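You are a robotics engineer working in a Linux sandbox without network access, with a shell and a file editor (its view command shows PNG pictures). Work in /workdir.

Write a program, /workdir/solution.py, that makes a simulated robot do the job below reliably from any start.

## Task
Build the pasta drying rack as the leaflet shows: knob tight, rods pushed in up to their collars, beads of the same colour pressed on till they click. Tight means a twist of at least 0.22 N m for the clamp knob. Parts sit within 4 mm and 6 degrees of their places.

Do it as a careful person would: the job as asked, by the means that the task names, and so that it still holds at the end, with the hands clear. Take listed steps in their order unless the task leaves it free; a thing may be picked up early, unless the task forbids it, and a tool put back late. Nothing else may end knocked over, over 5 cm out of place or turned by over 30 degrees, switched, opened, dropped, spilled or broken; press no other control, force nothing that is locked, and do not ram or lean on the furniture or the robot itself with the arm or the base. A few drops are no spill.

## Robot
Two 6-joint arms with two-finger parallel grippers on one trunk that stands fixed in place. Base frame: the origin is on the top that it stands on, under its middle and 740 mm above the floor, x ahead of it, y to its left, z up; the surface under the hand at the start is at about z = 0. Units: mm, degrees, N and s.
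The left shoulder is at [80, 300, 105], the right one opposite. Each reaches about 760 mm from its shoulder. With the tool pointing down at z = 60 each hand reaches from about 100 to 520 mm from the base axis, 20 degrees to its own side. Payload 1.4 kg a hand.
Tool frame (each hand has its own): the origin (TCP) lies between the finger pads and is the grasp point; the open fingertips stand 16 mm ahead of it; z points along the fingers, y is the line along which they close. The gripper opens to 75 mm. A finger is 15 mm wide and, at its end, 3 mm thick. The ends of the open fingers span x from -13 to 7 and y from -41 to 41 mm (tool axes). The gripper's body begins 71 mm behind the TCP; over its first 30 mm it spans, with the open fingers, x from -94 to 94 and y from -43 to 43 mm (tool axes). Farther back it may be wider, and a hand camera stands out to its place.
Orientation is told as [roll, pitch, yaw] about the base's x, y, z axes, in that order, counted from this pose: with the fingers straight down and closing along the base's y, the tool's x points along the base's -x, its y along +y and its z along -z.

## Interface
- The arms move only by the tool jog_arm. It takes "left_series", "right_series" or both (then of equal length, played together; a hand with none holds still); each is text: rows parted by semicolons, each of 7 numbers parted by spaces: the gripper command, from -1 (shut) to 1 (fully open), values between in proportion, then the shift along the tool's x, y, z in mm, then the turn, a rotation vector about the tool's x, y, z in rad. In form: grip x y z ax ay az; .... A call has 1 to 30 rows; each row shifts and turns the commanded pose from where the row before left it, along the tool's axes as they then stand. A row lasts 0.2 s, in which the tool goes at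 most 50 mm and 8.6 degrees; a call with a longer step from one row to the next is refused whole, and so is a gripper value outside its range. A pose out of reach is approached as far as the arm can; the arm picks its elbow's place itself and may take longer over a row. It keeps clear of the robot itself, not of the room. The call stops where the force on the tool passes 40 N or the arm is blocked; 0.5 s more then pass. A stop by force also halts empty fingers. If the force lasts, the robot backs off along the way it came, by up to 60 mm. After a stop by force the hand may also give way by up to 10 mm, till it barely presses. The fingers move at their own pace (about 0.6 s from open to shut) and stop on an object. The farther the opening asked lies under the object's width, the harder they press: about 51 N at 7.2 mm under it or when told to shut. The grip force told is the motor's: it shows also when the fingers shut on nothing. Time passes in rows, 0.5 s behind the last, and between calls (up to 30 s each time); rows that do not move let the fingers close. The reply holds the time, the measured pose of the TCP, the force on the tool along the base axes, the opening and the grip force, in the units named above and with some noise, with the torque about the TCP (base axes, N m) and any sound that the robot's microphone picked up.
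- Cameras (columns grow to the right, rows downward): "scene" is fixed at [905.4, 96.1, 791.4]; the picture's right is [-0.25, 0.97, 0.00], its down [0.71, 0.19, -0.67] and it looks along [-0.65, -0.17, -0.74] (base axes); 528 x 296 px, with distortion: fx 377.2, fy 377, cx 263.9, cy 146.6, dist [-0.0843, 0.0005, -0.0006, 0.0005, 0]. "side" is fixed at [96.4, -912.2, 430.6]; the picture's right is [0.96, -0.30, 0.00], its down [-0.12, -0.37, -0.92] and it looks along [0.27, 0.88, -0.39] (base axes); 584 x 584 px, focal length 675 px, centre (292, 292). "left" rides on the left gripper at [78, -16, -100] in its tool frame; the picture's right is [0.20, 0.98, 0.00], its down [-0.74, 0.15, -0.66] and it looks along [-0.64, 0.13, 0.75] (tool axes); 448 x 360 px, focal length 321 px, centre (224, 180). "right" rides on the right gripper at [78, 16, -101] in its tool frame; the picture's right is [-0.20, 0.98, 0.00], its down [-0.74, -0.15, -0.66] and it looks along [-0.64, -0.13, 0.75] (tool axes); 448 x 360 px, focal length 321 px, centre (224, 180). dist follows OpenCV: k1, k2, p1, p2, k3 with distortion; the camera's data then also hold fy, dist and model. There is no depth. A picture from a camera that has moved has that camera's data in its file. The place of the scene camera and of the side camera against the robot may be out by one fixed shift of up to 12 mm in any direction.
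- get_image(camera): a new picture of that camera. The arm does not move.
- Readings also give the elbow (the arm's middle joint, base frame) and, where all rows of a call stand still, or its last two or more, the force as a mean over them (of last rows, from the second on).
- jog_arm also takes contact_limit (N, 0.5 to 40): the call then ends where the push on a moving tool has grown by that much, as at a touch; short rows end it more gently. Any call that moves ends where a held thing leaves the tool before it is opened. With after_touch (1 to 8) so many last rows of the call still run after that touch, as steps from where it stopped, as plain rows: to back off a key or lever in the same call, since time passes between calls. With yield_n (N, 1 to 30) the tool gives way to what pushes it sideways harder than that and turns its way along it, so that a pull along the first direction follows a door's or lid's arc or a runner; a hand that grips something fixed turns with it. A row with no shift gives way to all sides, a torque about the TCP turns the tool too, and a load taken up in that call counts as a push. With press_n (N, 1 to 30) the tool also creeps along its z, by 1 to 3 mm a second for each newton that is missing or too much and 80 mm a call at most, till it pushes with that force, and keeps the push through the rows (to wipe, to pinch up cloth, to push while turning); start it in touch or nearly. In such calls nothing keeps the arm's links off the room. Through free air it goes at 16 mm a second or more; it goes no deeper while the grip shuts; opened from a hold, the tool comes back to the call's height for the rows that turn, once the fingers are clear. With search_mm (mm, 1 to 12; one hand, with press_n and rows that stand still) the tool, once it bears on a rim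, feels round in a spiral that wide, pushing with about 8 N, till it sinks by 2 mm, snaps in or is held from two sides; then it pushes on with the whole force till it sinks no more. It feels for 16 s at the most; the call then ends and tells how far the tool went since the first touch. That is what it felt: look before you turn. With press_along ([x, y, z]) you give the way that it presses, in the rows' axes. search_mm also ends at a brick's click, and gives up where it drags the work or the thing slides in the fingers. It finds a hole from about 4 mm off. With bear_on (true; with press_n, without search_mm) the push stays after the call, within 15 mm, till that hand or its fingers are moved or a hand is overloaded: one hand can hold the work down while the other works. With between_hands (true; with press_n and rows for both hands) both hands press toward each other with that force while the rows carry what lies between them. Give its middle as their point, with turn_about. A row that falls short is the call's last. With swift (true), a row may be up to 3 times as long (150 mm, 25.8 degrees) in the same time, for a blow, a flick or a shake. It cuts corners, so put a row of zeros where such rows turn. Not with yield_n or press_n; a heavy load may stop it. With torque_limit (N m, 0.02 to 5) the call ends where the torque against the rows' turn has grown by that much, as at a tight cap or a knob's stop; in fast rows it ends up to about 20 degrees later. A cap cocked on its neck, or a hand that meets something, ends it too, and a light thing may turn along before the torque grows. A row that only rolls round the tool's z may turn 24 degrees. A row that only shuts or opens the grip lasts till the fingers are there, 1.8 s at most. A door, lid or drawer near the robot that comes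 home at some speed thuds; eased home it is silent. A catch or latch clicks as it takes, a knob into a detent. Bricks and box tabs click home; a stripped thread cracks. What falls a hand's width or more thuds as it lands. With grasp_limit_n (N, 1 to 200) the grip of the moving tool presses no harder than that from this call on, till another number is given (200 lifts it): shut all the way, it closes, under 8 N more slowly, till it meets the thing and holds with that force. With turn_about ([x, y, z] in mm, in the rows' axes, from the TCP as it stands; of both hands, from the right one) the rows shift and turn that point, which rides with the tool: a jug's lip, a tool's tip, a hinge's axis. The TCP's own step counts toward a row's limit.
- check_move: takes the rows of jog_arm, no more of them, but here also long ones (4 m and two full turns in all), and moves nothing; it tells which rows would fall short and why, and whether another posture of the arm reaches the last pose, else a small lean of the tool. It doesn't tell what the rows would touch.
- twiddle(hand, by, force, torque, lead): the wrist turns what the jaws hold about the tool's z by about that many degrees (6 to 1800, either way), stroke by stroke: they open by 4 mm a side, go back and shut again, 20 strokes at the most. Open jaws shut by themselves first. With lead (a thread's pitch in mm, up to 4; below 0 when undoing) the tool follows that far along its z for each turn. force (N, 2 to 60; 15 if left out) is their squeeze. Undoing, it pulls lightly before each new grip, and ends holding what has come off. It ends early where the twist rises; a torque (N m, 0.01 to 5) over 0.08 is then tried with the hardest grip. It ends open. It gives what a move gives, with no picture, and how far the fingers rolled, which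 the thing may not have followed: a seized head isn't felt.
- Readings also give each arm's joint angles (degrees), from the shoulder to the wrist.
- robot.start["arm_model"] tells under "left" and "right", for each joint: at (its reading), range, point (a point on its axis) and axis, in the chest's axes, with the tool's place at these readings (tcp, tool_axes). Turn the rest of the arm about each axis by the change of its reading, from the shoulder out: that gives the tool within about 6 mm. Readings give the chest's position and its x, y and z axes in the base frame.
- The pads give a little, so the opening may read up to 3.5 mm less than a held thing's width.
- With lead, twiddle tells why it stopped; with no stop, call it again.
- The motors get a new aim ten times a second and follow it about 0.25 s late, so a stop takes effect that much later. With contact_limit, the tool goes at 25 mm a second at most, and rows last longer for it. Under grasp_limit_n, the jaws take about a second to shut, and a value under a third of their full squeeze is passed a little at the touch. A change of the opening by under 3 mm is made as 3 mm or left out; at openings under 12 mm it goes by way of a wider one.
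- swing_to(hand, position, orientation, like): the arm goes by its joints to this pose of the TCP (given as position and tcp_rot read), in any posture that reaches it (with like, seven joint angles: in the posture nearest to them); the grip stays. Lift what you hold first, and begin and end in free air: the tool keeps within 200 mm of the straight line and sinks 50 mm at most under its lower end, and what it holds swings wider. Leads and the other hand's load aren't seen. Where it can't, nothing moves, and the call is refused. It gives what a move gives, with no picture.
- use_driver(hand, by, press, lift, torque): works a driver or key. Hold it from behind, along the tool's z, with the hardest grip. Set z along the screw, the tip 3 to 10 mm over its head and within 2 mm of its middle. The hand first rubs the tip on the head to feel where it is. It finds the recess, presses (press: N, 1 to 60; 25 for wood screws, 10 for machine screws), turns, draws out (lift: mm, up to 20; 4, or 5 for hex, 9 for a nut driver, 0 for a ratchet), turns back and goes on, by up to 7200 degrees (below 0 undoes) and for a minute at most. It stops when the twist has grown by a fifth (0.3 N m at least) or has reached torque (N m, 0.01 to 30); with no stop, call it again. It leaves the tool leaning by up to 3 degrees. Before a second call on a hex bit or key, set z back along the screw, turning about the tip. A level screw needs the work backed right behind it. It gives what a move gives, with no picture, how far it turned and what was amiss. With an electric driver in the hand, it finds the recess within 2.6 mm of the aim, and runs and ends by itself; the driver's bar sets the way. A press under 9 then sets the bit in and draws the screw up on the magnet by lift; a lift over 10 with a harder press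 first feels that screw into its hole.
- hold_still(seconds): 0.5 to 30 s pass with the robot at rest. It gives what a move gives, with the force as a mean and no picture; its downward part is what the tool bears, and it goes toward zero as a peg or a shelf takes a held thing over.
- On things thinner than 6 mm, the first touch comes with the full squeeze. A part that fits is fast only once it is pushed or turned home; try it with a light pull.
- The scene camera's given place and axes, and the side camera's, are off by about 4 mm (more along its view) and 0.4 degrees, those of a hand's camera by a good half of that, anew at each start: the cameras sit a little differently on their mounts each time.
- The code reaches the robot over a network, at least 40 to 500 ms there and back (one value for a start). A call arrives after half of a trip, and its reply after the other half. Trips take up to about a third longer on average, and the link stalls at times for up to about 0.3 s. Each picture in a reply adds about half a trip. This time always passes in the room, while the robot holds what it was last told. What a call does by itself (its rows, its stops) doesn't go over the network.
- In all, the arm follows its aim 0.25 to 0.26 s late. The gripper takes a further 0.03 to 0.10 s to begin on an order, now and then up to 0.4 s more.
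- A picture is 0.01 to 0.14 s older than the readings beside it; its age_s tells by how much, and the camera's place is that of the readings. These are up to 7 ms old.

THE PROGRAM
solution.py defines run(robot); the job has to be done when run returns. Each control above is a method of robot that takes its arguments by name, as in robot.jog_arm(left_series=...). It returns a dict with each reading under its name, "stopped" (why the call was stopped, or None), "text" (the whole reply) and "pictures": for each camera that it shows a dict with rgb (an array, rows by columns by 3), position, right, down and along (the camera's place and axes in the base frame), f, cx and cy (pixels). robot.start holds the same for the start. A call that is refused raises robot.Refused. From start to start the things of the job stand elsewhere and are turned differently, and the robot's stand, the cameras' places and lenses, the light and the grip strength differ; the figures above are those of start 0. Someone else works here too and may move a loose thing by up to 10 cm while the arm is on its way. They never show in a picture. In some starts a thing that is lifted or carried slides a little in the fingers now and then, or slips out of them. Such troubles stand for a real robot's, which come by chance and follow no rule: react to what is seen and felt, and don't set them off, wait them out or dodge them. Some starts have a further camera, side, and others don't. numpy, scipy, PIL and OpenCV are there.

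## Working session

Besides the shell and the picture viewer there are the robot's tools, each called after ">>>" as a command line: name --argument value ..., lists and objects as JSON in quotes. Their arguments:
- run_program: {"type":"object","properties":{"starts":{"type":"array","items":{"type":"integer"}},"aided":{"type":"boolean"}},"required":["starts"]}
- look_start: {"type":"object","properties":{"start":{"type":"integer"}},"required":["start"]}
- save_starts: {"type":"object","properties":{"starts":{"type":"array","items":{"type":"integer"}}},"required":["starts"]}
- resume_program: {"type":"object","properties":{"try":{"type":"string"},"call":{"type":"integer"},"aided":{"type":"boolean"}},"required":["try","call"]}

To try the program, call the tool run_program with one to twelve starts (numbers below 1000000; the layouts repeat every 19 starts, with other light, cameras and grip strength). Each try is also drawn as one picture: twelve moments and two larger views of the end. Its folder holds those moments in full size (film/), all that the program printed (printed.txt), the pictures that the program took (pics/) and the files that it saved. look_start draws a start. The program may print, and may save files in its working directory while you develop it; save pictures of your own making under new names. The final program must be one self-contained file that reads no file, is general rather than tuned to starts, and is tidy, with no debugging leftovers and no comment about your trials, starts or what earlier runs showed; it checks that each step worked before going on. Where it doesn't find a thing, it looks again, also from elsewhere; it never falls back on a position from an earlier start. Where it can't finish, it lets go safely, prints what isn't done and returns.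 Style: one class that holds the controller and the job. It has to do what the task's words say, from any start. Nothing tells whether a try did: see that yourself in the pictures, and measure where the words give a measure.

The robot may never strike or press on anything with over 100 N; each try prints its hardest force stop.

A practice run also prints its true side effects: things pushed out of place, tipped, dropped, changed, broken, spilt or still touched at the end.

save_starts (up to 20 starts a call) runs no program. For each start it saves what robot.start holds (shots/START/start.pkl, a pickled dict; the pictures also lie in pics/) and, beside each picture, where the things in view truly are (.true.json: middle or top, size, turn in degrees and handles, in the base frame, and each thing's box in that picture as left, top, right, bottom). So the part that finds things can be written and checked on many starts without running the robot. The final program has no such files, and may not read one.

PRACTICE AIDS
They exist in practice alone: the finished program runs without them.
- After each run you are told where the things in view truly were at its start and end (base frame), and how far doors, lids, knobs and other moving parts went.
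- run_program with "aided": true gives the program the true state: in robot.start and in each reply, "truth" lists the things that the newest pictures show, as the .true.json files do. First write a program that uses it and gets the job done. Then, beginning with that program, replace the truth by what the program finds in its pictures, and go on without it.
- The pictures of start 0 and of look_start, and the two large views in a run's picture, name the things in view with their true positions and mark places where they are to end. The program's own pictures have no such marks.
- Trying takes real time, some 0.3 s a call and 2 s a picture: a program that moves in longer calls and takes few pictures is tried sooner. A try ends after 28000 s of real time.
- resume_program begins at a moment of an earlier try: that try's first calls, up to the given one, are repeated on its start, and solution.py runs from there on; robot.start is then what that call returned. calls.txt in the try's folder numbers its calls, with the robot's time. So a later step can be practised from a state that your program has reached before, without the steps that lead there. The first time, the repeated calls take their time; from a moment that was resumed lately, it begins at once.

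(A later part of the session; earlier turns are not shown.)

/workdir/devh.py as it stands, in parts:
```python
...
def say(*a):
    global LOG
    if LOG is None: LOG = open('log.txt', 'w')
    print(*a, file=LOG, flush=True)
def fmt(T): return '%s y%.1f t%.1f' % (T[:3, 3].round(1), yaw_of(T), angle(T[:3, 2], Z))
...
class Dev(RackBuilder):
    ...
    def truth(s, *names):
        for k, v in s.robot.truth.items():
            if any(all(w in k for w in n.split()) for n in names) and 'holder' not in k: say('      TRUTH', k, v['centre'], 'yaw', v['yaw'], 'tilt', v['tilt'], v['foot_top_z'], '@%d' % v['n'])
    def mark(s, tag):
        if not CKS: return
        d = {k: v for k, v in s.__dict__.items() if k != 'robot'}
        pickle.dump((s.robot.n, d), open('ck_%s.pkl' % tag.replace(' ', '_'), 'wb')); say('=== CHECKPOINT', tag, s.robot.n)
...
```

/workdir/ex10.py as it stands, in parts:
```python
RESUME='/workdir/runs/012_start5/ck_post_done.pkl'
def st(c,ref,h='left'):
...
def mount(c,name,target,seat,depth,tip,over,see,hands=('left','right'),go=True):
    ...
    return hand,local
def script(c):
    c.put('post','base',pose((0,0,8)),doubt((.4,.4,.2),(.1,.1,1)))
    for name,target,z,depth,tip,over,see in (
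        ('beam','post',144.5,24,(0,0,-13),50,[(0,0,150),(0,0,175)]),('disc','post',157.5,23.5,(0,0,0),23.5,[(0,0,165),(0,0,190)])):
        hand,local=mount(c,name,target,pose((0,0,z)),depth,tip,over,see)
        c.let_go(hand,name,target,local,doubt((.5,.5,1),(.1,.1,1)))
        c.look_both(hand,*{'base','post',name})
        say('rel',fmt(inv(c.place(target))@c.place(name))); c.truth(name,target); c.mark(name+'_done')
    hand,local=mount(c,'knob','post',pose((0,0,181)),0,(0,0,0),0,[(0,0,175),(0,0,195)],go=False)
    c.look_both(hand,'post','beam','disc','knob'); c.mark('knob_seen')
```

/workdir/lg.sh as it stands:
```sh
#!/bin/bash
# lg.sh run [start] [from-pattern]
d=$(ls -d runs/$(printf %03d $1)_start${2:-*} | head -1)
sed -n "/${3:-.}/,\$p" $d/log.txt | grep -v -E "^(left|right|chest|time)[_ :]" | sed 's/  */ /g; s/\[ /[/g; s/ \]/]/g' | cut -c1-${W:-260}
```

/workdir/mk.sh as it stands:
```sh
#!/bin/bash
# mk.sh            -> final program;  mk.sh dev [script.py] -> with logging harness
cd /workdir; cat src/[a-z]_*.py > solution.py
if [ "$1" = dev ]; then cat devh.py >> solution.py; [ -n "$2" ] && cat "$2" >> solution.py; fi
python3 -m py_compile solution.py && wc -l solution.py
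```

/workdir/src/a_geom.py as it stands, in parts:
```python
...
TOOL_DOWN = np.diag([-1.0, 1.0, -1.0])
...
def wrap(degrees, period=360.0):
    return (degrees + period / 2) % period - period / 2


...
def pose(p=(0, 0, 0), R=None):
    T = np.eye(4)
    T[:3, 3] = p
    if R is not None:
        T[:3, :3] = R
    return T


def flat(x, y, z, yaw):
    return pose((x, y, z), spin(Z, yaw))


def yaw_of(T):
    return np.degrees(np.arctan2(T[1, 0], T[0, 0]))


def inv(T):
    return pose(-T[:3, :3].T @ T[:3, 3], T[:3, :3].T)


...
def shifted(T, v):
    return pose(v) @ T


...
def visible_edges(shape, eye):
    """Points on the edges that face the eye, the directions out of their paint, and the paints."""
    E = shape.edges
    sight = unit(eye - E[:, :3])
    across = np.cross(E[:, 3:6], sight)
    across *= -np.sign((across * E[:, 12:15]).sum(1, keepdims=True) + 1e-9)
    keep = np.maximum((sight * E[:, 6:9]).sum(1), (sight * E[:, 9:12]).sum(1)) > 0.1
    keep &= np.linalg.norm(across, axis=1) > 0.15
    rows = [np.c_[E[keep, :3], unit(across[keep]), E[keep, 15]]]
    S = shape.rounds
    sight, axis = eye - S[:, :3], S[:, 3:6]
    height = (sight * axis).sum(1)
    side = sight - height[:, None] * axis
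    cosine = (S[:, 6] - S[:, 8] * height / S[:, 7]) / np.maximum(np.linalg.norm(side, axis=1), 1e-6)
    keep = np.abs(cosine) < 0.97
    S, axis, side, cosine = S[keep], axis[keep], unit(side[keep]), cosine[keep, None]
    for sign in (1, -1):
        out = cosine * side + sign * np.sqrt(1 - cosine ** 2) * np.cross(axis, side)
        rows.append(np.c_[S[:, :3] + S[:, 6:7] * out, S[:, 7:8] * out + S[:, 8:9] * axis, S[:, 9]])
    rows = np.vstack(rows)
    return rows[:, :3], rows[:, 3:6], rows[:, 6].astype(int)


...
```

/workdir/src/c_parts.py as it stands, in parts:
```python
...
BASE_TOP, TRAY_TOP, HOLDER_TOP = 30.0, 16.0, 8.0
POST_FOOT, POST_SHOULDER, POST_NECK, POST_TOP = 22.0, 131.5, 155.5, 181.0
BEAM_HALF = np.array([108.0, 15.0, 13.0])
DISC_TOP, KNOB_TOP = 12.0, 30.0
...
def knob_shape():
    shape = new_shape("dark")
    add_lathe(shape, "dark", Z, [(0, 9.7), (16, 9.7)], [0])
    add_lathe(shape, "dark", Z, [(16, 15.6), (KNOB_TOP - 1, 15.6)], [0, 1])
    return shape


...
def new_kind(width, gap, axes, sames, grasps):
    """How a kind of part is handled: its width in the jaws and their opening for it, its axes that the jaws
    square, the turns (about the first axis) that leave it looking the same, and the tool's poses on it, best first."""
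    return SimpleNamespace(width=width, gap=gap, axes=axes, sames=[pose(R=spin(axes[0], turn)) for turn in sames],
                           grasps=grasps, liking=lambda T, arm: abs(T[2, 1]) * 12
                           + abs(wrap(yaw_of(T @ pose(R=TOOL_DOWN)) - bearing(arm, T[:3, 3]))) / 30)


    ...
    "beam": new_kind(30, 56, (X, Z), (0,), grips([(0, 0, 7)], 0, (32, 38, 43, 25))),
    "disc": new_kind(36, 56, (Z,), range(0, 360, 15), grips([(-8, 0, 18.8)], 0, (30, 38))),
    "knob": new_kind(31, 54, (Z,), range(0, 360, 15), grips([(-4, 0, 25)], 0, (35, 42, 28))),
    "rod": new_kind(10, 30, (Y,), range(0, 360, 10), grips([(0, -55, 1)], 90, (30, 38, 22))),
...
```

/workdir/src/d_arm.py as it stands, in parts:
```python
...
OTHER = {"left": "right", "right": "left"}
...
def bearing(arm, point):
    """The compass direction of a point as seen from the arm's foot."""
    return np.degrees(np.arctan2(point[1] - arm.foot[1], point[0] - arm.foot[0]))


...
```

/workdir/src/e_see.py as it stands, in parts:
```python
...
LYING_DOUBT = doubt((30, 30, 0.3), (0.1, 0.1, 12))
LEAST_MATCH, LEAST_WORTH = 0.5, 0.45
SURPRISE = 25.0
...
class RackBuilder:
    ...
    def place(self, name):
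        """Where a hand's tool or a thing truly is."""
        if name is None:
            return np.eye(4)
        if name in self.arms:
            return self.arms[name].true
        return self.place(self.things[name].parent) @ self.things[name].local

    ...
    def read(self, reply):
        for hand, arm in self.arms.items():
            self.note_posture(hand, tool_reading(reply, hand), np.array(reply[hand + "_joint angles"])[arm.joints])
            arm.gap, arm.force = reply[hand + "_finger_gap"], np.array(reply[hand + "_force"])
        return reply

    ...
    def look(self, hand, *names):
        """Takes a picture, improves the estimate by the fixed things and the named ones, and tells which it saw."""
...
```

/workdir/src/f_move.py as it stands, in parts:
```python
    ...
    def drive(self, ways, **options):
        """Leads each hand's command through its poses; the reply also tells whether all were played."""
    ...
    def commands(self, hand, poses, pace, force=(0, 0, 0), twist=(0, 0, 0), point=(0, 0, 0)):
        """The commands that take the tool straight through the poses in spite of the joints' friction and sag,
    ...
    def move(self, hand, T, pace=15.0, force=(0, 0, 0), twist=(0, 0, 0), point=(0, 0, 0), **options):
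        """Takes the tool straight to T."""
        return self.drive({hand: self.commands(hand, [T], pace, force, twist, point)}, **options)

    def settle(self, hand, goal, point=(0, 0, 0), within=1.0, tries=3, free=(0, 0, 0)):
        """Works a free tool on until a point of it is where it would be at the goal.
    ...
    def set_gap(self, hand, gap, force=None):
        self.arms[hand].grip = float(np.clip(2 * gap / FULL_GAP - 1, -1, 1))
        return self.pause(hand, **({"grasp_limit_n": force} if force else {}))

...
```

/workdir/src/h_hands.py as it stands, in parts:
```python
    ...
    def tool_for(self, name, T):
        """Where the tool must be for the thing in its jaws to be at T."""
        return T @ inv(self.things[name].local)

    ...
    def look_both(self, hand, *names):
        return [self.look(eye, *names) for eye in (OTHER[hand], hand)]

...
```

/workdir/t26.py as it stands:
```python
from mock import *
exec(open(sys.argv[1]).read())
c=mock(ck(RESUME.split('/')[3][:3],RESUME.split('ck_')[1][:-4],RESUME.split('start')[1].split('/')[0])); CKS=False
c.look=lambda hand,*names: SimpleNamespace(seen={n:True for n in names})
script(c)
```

View /workdir/v/a.png

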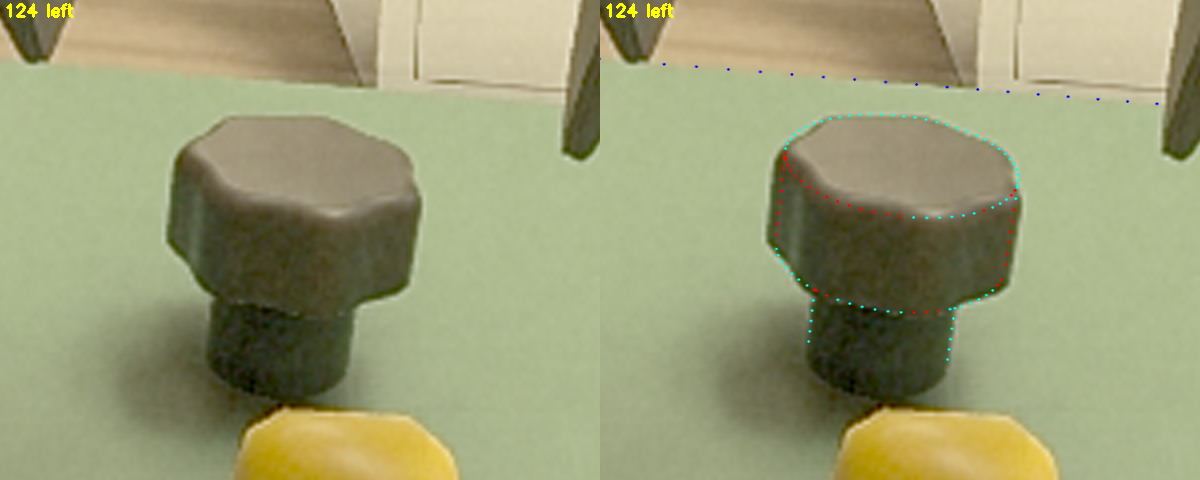

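```bash
cd /workdir && python3 - <<'E'
p='src/c_parts.py'; s=open(p).read()
s=s.replace("= 22.0, 131.5, 155.5, 181.0","= 22.0, 130.3, 155.0, 181.0")
s=s.replace("""[(16, 15.6), (KNOB_TOP - 1, 15.6)], [0, 1])""","""[(16, 14.9), (17.5, 16.2), (KNOB_TOP - 2, 16.2), (KNOB_TOP, 14.2)], soft=range(4))""")
s=s.replace('"knob": new_kind(31,','"knob": new_kind(32,').replace('"disc": new_kind(36,','"disc": new_kind(37,')
open(p,'w').write(s)
p='src/e_see.py'; s=open(p).read()
s=s.replace("LEAST_MATCH, LEAST_WORTH = 0.5, 0.45","LEAST_MATCH, LEAST_WORTH = 0.45, 0.45")
open(p,'w').write(s)
p='src/a_geom.py'; s=open(p).read()
s=s.replace("""    keep = np.maximum((sight * E[:, 6:9]).sum(1), (sight * E[:, 9:12]).sum(1)) > 0.1
""","""    marks = (E[:, 6:9] == E[:, 9:12]).all(1)
    keep = np.maximum((sight * E[:, 6:9]).sum(1), (sight * E[:, 9:12]).sum(1)) > np.where(marks, 0.3, 0.1)
""")
open(p,'w').write(s)
E
python3 - <<'E'
s=open('/workdir/ex10.py').read()
s=s[:s.index('def script')].replace("012_start5/ck_post_done","021_start5/ck_disc_done")+'''
def script(c):
    hand,local=mount(c,'knob','post',pose((0,0,181)),0,(0,0,0),0,[(0,0,175),(0,0,195)],go=False)
    a=c.arms[hand]; b=bearing(a,c.place('post')[:3,3]); now=yaw_of(c.place(hand)@pose(R=TOOL_DOWN))
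    local=local@flat(0,0,0,wrap(b+45-now)); c.move(hand,c.tool_for('knob',c.place('post')@shifted(local,10*Z)),20)
    c.look_both(hand,'post','beam','disc','knob'); c.mark('knob_seen')
    def rel(): say('REL',fmt(inv(c.place('post'))@c.place('knob'))); c.truth('knob','base')
    def goal(z,turn=0): return c.tool_for('knob',c.place('post')@shifted(local,z*Z)@flat(0,0,0,turn))
    c.move(hand,goal(4),4); c.settle(hand,goal(4),free=Z); rel()
    c.move(hand,goal(-6),3); rel()
    z=(inv(c.place('post'))@c.place('knob'))[2,3]-181
    c.move(hand,goal(z),force=-4*Z); rel()
    for i in range(4):
        c.drive({hand:c.commands(hand,[goal(z,-t) for t in range(10,91,10)],40,-4*Z)}); rel()
        z=(inv(c.place('post'))@c.place('knob'))[2,3]-181
        c.move(hand,goal(z,-90)); c.look(OTHER[hand],'post','knob'); c.set_gap(hand,46)
        c.drive({hand:c.commands(hand,[goal(z,-t) for t in range(80,-1,-10)],45)}); c.truth('knob')
        c.set_gap(hand,0)
    c.mark('knob_4')
'''
open('/workdir/ex13.py','w').write(s)
E
./mk.sh dev ex13.py; python3 t26.py ex13.py | cut -c1-150 | grep -v "^#" | head -5
```

```text
1575 solution.py
grasp left [-3.86  1.04 25.  ] 35.0
picked True
watch True
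REL [  0.3   0.  186.4] y-2.5 t0.3
REL [  0.1  -0.1 175.8] y-2.1 t0.3
```

>>> resume_program --try "021_start5" --call 120 --aided true

```text
start 5: the program ran to its end; ended at 284 s after 45 calls; force stops 0; side effects: pr knob is still touched; picture: runs/022_start5/film.png
truly, at the start (base frame, mm): pasta rack base middle [312.0, -37.0, 15.0], turned -83.0 degrees; pasta rack post middle [413.0, 276.0, 95.0], turned -90.0 degrees; pasta rack beam middle [332.0, 112.0, 29.0], turned -90.0 degrees; clamp disc middle [358.0, 276.0, 22.0], turned -90.0 degrees; red drying rod middle [316.0, -284.0, 29.0], turned 2.0 degrees; yellow drying rod middle [366.0, -283.0, 29.0], turned 2.0 degrees; green drying rod middle [416.0, -281.0, 29.0], turned 2.0 degrees; blue drying rod middle [266.0, -286.0, 29.0], turned 2.0 degrees; clamp knob middle [349.0, 204.0, 31.0], turned -55.0 degrees; red end bead middle [248.0, 202.0, 26.0], turned 159.0 degrees; yellow end bead middle [303.0, 202.0, 26.0], turned 159.0 degrees; green end bead middle [248.0, 277.0, 26.0], turned 159.0 degrees; blue end bead middle [303.0, 277.0, 26.0], turned 159.0 degrees; rod holder middle [340.0, -284.0, 15.0], turned -88.0 degrees; pasta rack parts holder middle [332.0, 192.0, 9.0], turned -90.0 degrees; pasta drying rack leaflet middle [565.0, -40.0, 133.0], turned -90.0 degrees
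truly, at the end (base frame, mm): pasta rack base middle [312.0, -37.0, 15.0], turned -83.0 degrees; pasta rack post middle [312.0, -37.0, 99.0], turned -84.0 degrees; pasta rack beam middle [313.0, -38.0, 151.0], turned -84.0 degrees; clamp disc middle [312.0, -38.0, 170.0], turned -144.0 degrees; red drying rod middle [316.0, -284.0, 29.0], turned 2.0 degrees; yellow drying rod middle [366.0, -283.0, 29.0], turned 2.0 degrees; green drying rod middle [416.0, -281.0, 29.0], turned 2.0 degrees; blue drying rod middle [266.0, -286.0, 29.0], turned 2.0 degrees; clamp knob middle [312.0, -38.0, 197.0], turned -47.0 degrees; red end bead middle [248.0, 202.0, 26.0], turned 159.0 degrees; yellow end bead middle [303.0, 202.0, 26.0], turned 159.0 degrees; green end bead middle [248.0, 277.0, 26.0], turned 159.0 degrees; blue end bead middle [303.0, 277.0, 26.0], turned 159.0 degrees; rod holder middle [340.0, -284.0, 15.0], turned -88.0 degrees; pasta drying rack leaflet middle [565.0, -40.0, 133.0], turned -90.0 degrees; pasta rack parts holder middle [332.0, 192.0, 9.0], turned -90.0 degrees
calls 165 pics 9 cpu 4
```

```bash
cd /workdir && W=190 ./lg.sh 22 5 "PIC" | grep -v -E "holder|tray"
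```

```text
#124 t206 PIC left
 knob True m0.62 n52 d[-0.6 0. 0.1] [-0. -0. -0.] -> [350.3 204.3 15.9] y0.0 t0.0
#125 t208 l 6r d[20.2 -3.3 -24.] at[337.7 208.3 56.1] dq[-0.1 0.2 -0.2 0.2 -0.2 0.2] F[-0.2 -0.1 1.1] M[-0.01, 0.07, 0.05] g55.8 
#126 t208 PIC left
 knob True m0.56 n58 d[-0.4 -0.1 0.3] [-0.1 -0. 0.] -> [350.2 204.3 16.] y0.0 t0.0
#127 t210 l 5r d[9.7 -3.7 -13.6] at[347.1 204.9 42.1] dq[0. 0.4 -0.3 0.4 -0. 0.2] F[-0.6 -0.3 2.6] M[0.04, 0.07, 0.05] g55.8 
#128 t212 l 2r d[-1.4 0.6 -2.3] at[345.7 205.5 39.7] dq[0.2 0.2 -0.5 0.6 0.4 0.1] F[-0.4 1. -3.4] M[-0.03, -0.04, -0.02] g55.8 
#129 t212 l 1r d[0.4 -0.6 0.9] at[346.2 204.9 40.6] dq[0.2 -0.2 -0.4 0.3 0.2 0.1] F[0.6 -0.7 -0.4] M[0.02, 0.04, -0.01] g55.8 
#130 t214 l 1r d[0.4 -0.3 1.3] at[346.6 204.5 41.9] dq[-0.1 0.1 -0.4 0.3 -0.2 -0.] F[1. -1. -0.5] M[-0.01, 0.02, -0.02] g32.0 
#131 t216 l 6r d[-1.3 0.2 28.2] at[345.3 204.8 70.1] dq[0.2 -0.3 -0.8 0.6 0.3 0.2] F[-0.3 0.5 -1.8] M[-0.02, 0.0, -0.01] g32.0 
#132 t216 PIC left
 knob True m0.68 n50 d[0.2 -0.2 1.2] [-0.1 0.4 -0.] -> [349.3 203.8 45.7] y-0.1 t0.3
picked True
=== CHECKPOINT knob_up 132
#133 t221 l 15r d[-35.1 -236.1 157.4] at[310.3 -31.3 228.] dq[-0.1 0.8 -0.9 0.5 -0.2 -0.1] F[-2.8 3.7 -4.] M[-0.06, 0.01, 0.03] g32.0 
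#134 t225 r 15r d[26.7 198.1 11.1] at[273.9 -135.5 215.5] dq[0.2 -0.3 0.3 -0.1 -0.5 -0.5] F[1. -1. 1.6] M[-0.01, 0.09, -0.02] g55.4 
watch True
=== CHECKPOINT knob_over 134
#135 t229 l 15r d[-0.1 -3.5 -4.1] at[310.3 -34.8 222.9] dq[0.1 0.5 -0.9 0.3 0.3 0.1] F[-0.7 1.8 -2.5] M[0.0, -0.01, -0.04] g32.0 
#136 t229 PIC right
 post True m0.82 n42 d[0.2 0.7 1.2] [0.1 -0. -0.1] -> [313.3 -36.1 8.3] y8.7 t0.3
 beam True m0.83 n373 d[0. 0.5 -0.3] [-0.1 0. 0.] -> [314.3 -36.5 151.7] y8.5 t0.3
 disc True m0.58 n78 d[0.1 -0.1 -0.4] [0.1 -0. 0.] -> [313.9 -36.1 164.5] y-51.3 t0.3
 knob True m0.75 n56 d[0.2 -0. -0.1] [-0. -0.2 0.] -> [314.2 -35.3 197.9] y6.7 t0.5
#137 t229 PIC left
 post True m0.77 n31 d[0.1 0.1 0.5] [-0.2 0.1 0.] -> [313.3 -36.1 8.3] y8.7 t0.3
 beam True m0.67 n49 d[0.2 0.5 -0.1] [0.1 -0.1 -0.3] -> [314.3 -36.3 151.8] y8.4 t0.3
 disc True m0.61 n83 d[-0. -0.1 0.3] [-0. 0.2 -0.] -> [313.9 -36.1 164.5] y-51.3 t0.3
 knob True m0.68 n50 d[-0.3 0. 0.1] [0. 0.2 -0.] -> [313.8 -35.9 197.7] y6.7 t0.7
=== CHECKPOINT knob_seen 137
#138 t231 l 3r d[0.3 -0.9 -7.7] at[310.5 -36.3 214.8] dq[0. -0.5 0.1 -0.4 0.3 -0.3] F[0.5 -2.1 1.4] M[0.0, 0.04, 0.01] g32.0 
#139 t232 l 2r d[0.3 1.2 2.1] at[310.8 -35.1 216.8] dq[0.1 -0.2 -0.4 -0.1 0.2 -0.3] F[-0.7 0.3 -0.5] M[-0.05, 0.03, 0.04] g32.0 
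REL [0.4 0.6 183.8] y-2.1 t0.2
 TRUTH pasta rack base [312.0, -37.0, 15.0] yaw -83.0 tilt 0 [0.0, 31.0] @139
 TRUTH clamp knob [312.0, -37.0, 206.0] yaw -49.0 tilt 1 [191.0, 222.0] @139
#140 t234 l 5r d[-0.7 -0.8 -5.7] at[310.1 -35.9 211.2] dq[-0.1 0.3 -0.5 0.3 -0.3 -0.2] F[1.1 -1.9 2.5] M[-0.03, -0.02, 0.05] g32.0 
REL [-0.3 -0.5 178.1] y-2.3 t0.7
 TRUTH pasta rack base [312.0, -37.0, 15.0] yaw -83.0 tilt 0 [0.0, 31.0] @140
 TRUTH clamp knob [311.0, -37.0, 201.0] yaw -49.0 tilt 1 [186.0, 216.0] @140
#141 t235 l 2r d[-0.9 0.8 -2.6] at[309.2 -35.1 208.5] dq[-0.2 1.4 -0.6 2.1 -1. -0.] F[-1. 1.8 0.8] M[-0.07, -0.08, -0.02] g32.0 
REL [-1.2 0.7 175.5] y-2.2 t0.3
 TRUTH pasta rack base [312.0, -37.0, 15.0] yaw -83.0 tilt 0 [0.0, 31.0] @141
 TRUTH clamp knob [311.0, -37.0, 198.0] yaw -49.0 tilt 1 [183.0, 214.0] @141
#142 t239 l 16r d[5.8 3.5 -0.7] at[315. -31.6 207.9] dq[-0.4 1.3 -0.5 2.2 0.4 -0.6] F[-3. 2.2 0.4] M[-0.03, 0.03, 0.04] g32.0 
REL [0.2 0.9 174.8] y-91.8 t0.5
 TRUTH pasta rack base [312.0, -37.0, 15.0] yaw -83.0 tilt 0 [0.0, 31.0] @142
 TRUTH clamp knob [312.0, -36.0, 198.0] yaw -138.0 tilt 0 [183.0, 213.0] @142
#143 t240 l 2r d[0.3 0.2 -0.2] at[315.4 -31.4 207.7] dq[-0.2 -0.3 -0. -0.4 -0.1 -0.5] F[-3.3 2.6 -2.9] M[-0.02, -0.01, 0.06] g32.0 
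#144 t240 PIC right
 post True m0.78 n23 d[-0.1 0. -0.] [0. 0. -0.2] -> [313.3 -36.1 8.3] y8.7 t0.3
 knob True m0.73 n52 d[-0.1 0.2 0.8] [-0.3 0.5 0.] -> [314.7 -35.3 183.5] y-83.1 t0.7
#145 t242 l 1r d[0.4 -0.1 -0.1] at[316. -31.6 208.1] dq[-0.1 0.1 -0.7 0.2 0.1 -0.3] F[1.2 -1.3 1.] M[0.02, 0.02, 0.04] g46.2 
#146 t246 l 14r d[-4.6 -3.2 1.8] at[311.4 -34.8 209.9] dq[0.1 0.9 -1.4 1.1 0.5 0.5] F[-0.2 2. -1.6] M[-0.03, -0.03, -0.01] g46.2 
 TRUTH clamp knob [313.0, -37.0, 198.0] yaw -138.0 tilt 0 [183.0, 213.0] @146
#147 t247 l 1r d[0.3 -0.1 -0.1] at[311.7 -34.9 209.8] dq[-0. 0.8 -1.2 1. -0. 0.2] F[1.4 -0.8 2.6] M[0.01, 0.06, -0.01] g32.0 
#148 t251 l 16r d[2.4 1.6 -1.3] at[314.1 -33.3 208.5] dq[-0.4 1.6 -0.3 2.4 0.6 -0.9] F[-0.4 -0.1 3.6] M[-0.07, 0.07, 0.08] g32.0 
REL [-1. -0.9 175.5] y-91.7 t0.2
 TRUTH pasta rack base [312.0, -37.0, 15.0] yaw -83.0 tilt 0 [0.0, 31.0] @148
 TRUTH clamp knob [311.0, -37.0, 198.0] yaw 132.0 tilt 1 [183.0, 213.0] @148
#149 t252 l 2r d[0.5 0.6 0.6] at[314.5 -32.7 209.1] dq[-0.3 0.5 -1.1 0.8 0.2 -0.6] F[1.3 -1. 1.5] M[-0.01, 0.11, 0.02] g32.0 
#150 t252 PIC right
 post True m0.81 n25 d[-0. 0. -0.] [-0. -0. -0.1] -> [313.3 -36. 8.3] y8.7 t0.3
 knob True m0.69 n62 d[-0.1 -0. -0.8] [-0.1 0.6 0.] -> [313.8 -36.7 184.1] y-83.3 t0.5
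#151 t254 l 1r d[0.1 0.1 -0.] at[314.6 -32.6 208.7] dq[-0.3 0.5 -1.1 0.8 0.2 -0.6] F[-0.3 0.9 0.4] M[-0.03, 0.04, 0.06] g46.2 
#152 t258 l 14r d[-3.3 -3. 1.6] at[311.3 -35.6 210.3] dq[0.1 0.8 -1.2 1.1 0.5 0.5] F[-0.4 2.5 -1.1] M[-0.01, 0.0, -0.06] g46.2 
 TRUTH clamp knob [313.0, -37.0, 198.0] yaw 132.0 tilt 0 [183.0, 213.0] @152
#153 t259 l 1r d[0.2 0.3 0.3] at[311.5 -35.3 210.6] dq[0. 0.4 -0.7 0.6 0.2 0.1] F[0.3 -1.1 2.] M[0.02, 0.03, -0.03] g32.0 
#154 t263 l 16r d[2.2 2.9 -1.5] at[313.8 -32.4 209.1] dq[-0.2 2. -0.7 2.6 0.9 -0.8] F[-2.1 0.9 1.9] M[0.01, 0.1, 0.1] g32.0 
REL [-1.2 -0.1 176.1] y-91.8 t0.4
 TRUTH pasta rack base [312.0, -37.0, 15.0] yaw -83.0 tilt 0 [0.0, 31.0] @154
 TRUTH clamp knob [311.0, -37.0, 197.0] yaw 42.0 tilt 1 [182.0, 213.0] @154
#155 t264 l 2r d[0.1 0.1 0.5] at[313.9 -32.3 209.6] dq[-0.3 0.6 -1.3 0.8 0.5 -0.8] F[0. -1.1 0.1] M[-0.04, 0.06, 0.01] g32.0 
#156 t264 PIC right
 post True m0.81 n27 d[0. 0. 0.] [-0.1 -0.1 -0.1] -> [313.3 -36. 8.3] y8.7 t0.3
 knob True m0.71 n51 d[0.1 0.3 -1.4] [0.2 0. -0.] -> [313.3 -36.3 184.4] y-83.1 t0.6
#157 t266 l 1r d[1.2 -0.1 -0.4] at[315.3 -32.3 208.7] dq[-0.3 0.6 -1.4 1.1 0.1 -0.8] F[0.4 -1. 1.5] M[0.03, 0.03, 0.01] g46.2 
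#158 t270 l 14r d[-4.3 -3.4 2.1] at[311. -35.7 210.8] dq[-0.1 0.7 -1.3 1. 0.1 0.1] F[-1.1 3.6 -2.2] M[-0.03, 0.02, -0.07] g46.2 
 TRUTH clamp knob [313.0, -37.0, 197.0] yaw 42.0 tilt 0 [182.0, 212.0] @158
#159 t271 l 1r d[0. 0.1 0.] at[311. -35.6 210.8] dq[-0. 0.6 -1. 0.7 0.1 0.] F[-0.3 0.7 0.2] M[-0.02, 0.0, -0.02] g32.0 
#160 t275 l 16r d[2.7 3.5 -1.6] at[313.7 -32.2 209.2] dq[-0.2 2. -0.9 2.7 0.9 -1.] F[-1.9 1.4 2.8] M[-0.05, 0.04, 0.08] g32.0 
REL [-1.3 0. 176.2] y-91.6 t0.4
 TRUTH pasta rack base [312.0, -37.0, 15.0] yaw -83.0 tilt 0 [0.0, 31.0] @160
 TRUTH clamp knob [311.0, -37.0, 197.0] yaw -47.0 tilt 1 [182.0, 212.0] @160
#161 t276 l 2r d[0.4 -0.1 0.9] at[314.1 -32.2 210.] dq[-0.3 0.5 -1.1 0.7 0.6 -0.7] F[1.4 -0.7 2.4] M[-0.02, 0.11, 0.05] g32.0 
#162 t276 PIC right
 post True m0.79 n26 d[-0.1 0. -0.] [-0.1 -0.1 -0.1] -> [313.4 -36. 8.3] y8.6 t0.3
 knob True m0.74 n51 d[-0. 0.2 -1.6] [-0.1 0.2 0.] -> [313.5 -36.3 184.7] y-83.2 t0.6
#163 t278 l 1r d[0.2 0.1 -0.2] at[314.5 -32. 209.2] dq[-0.3 0.5 -1.2 0.7 0.5 -0.6] F[0.1 -0.9 0.2] M[-0.04, 0.09, 0.0] g45.9 
#164 t282 l 14r d[-3.3 -3.7 2.1] at[311.2 -35.7 211.3] dq[0. 0.3 -0.5 0.4 0.3 -0.1] F[-0.9 3.8 -2.3] M[-0.02, -0.01, -0.05] g45.9 
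 TRUTH clamp knob [313.0, -37.0, 197.0] yaw -47.0 tilt 0 [182.0, 212.0] @164
#165 t283 l 1r d[1. -0.1 -0.2] at[312.2 -35.9 211.1] dq[0. 0.6 -1.1 1. -0.1 0.1] F[0.7 -1.3 2.1] M[0.02, 0.02, -0.02] g32.0 
=== CHECKPOINT knob_4 165
```

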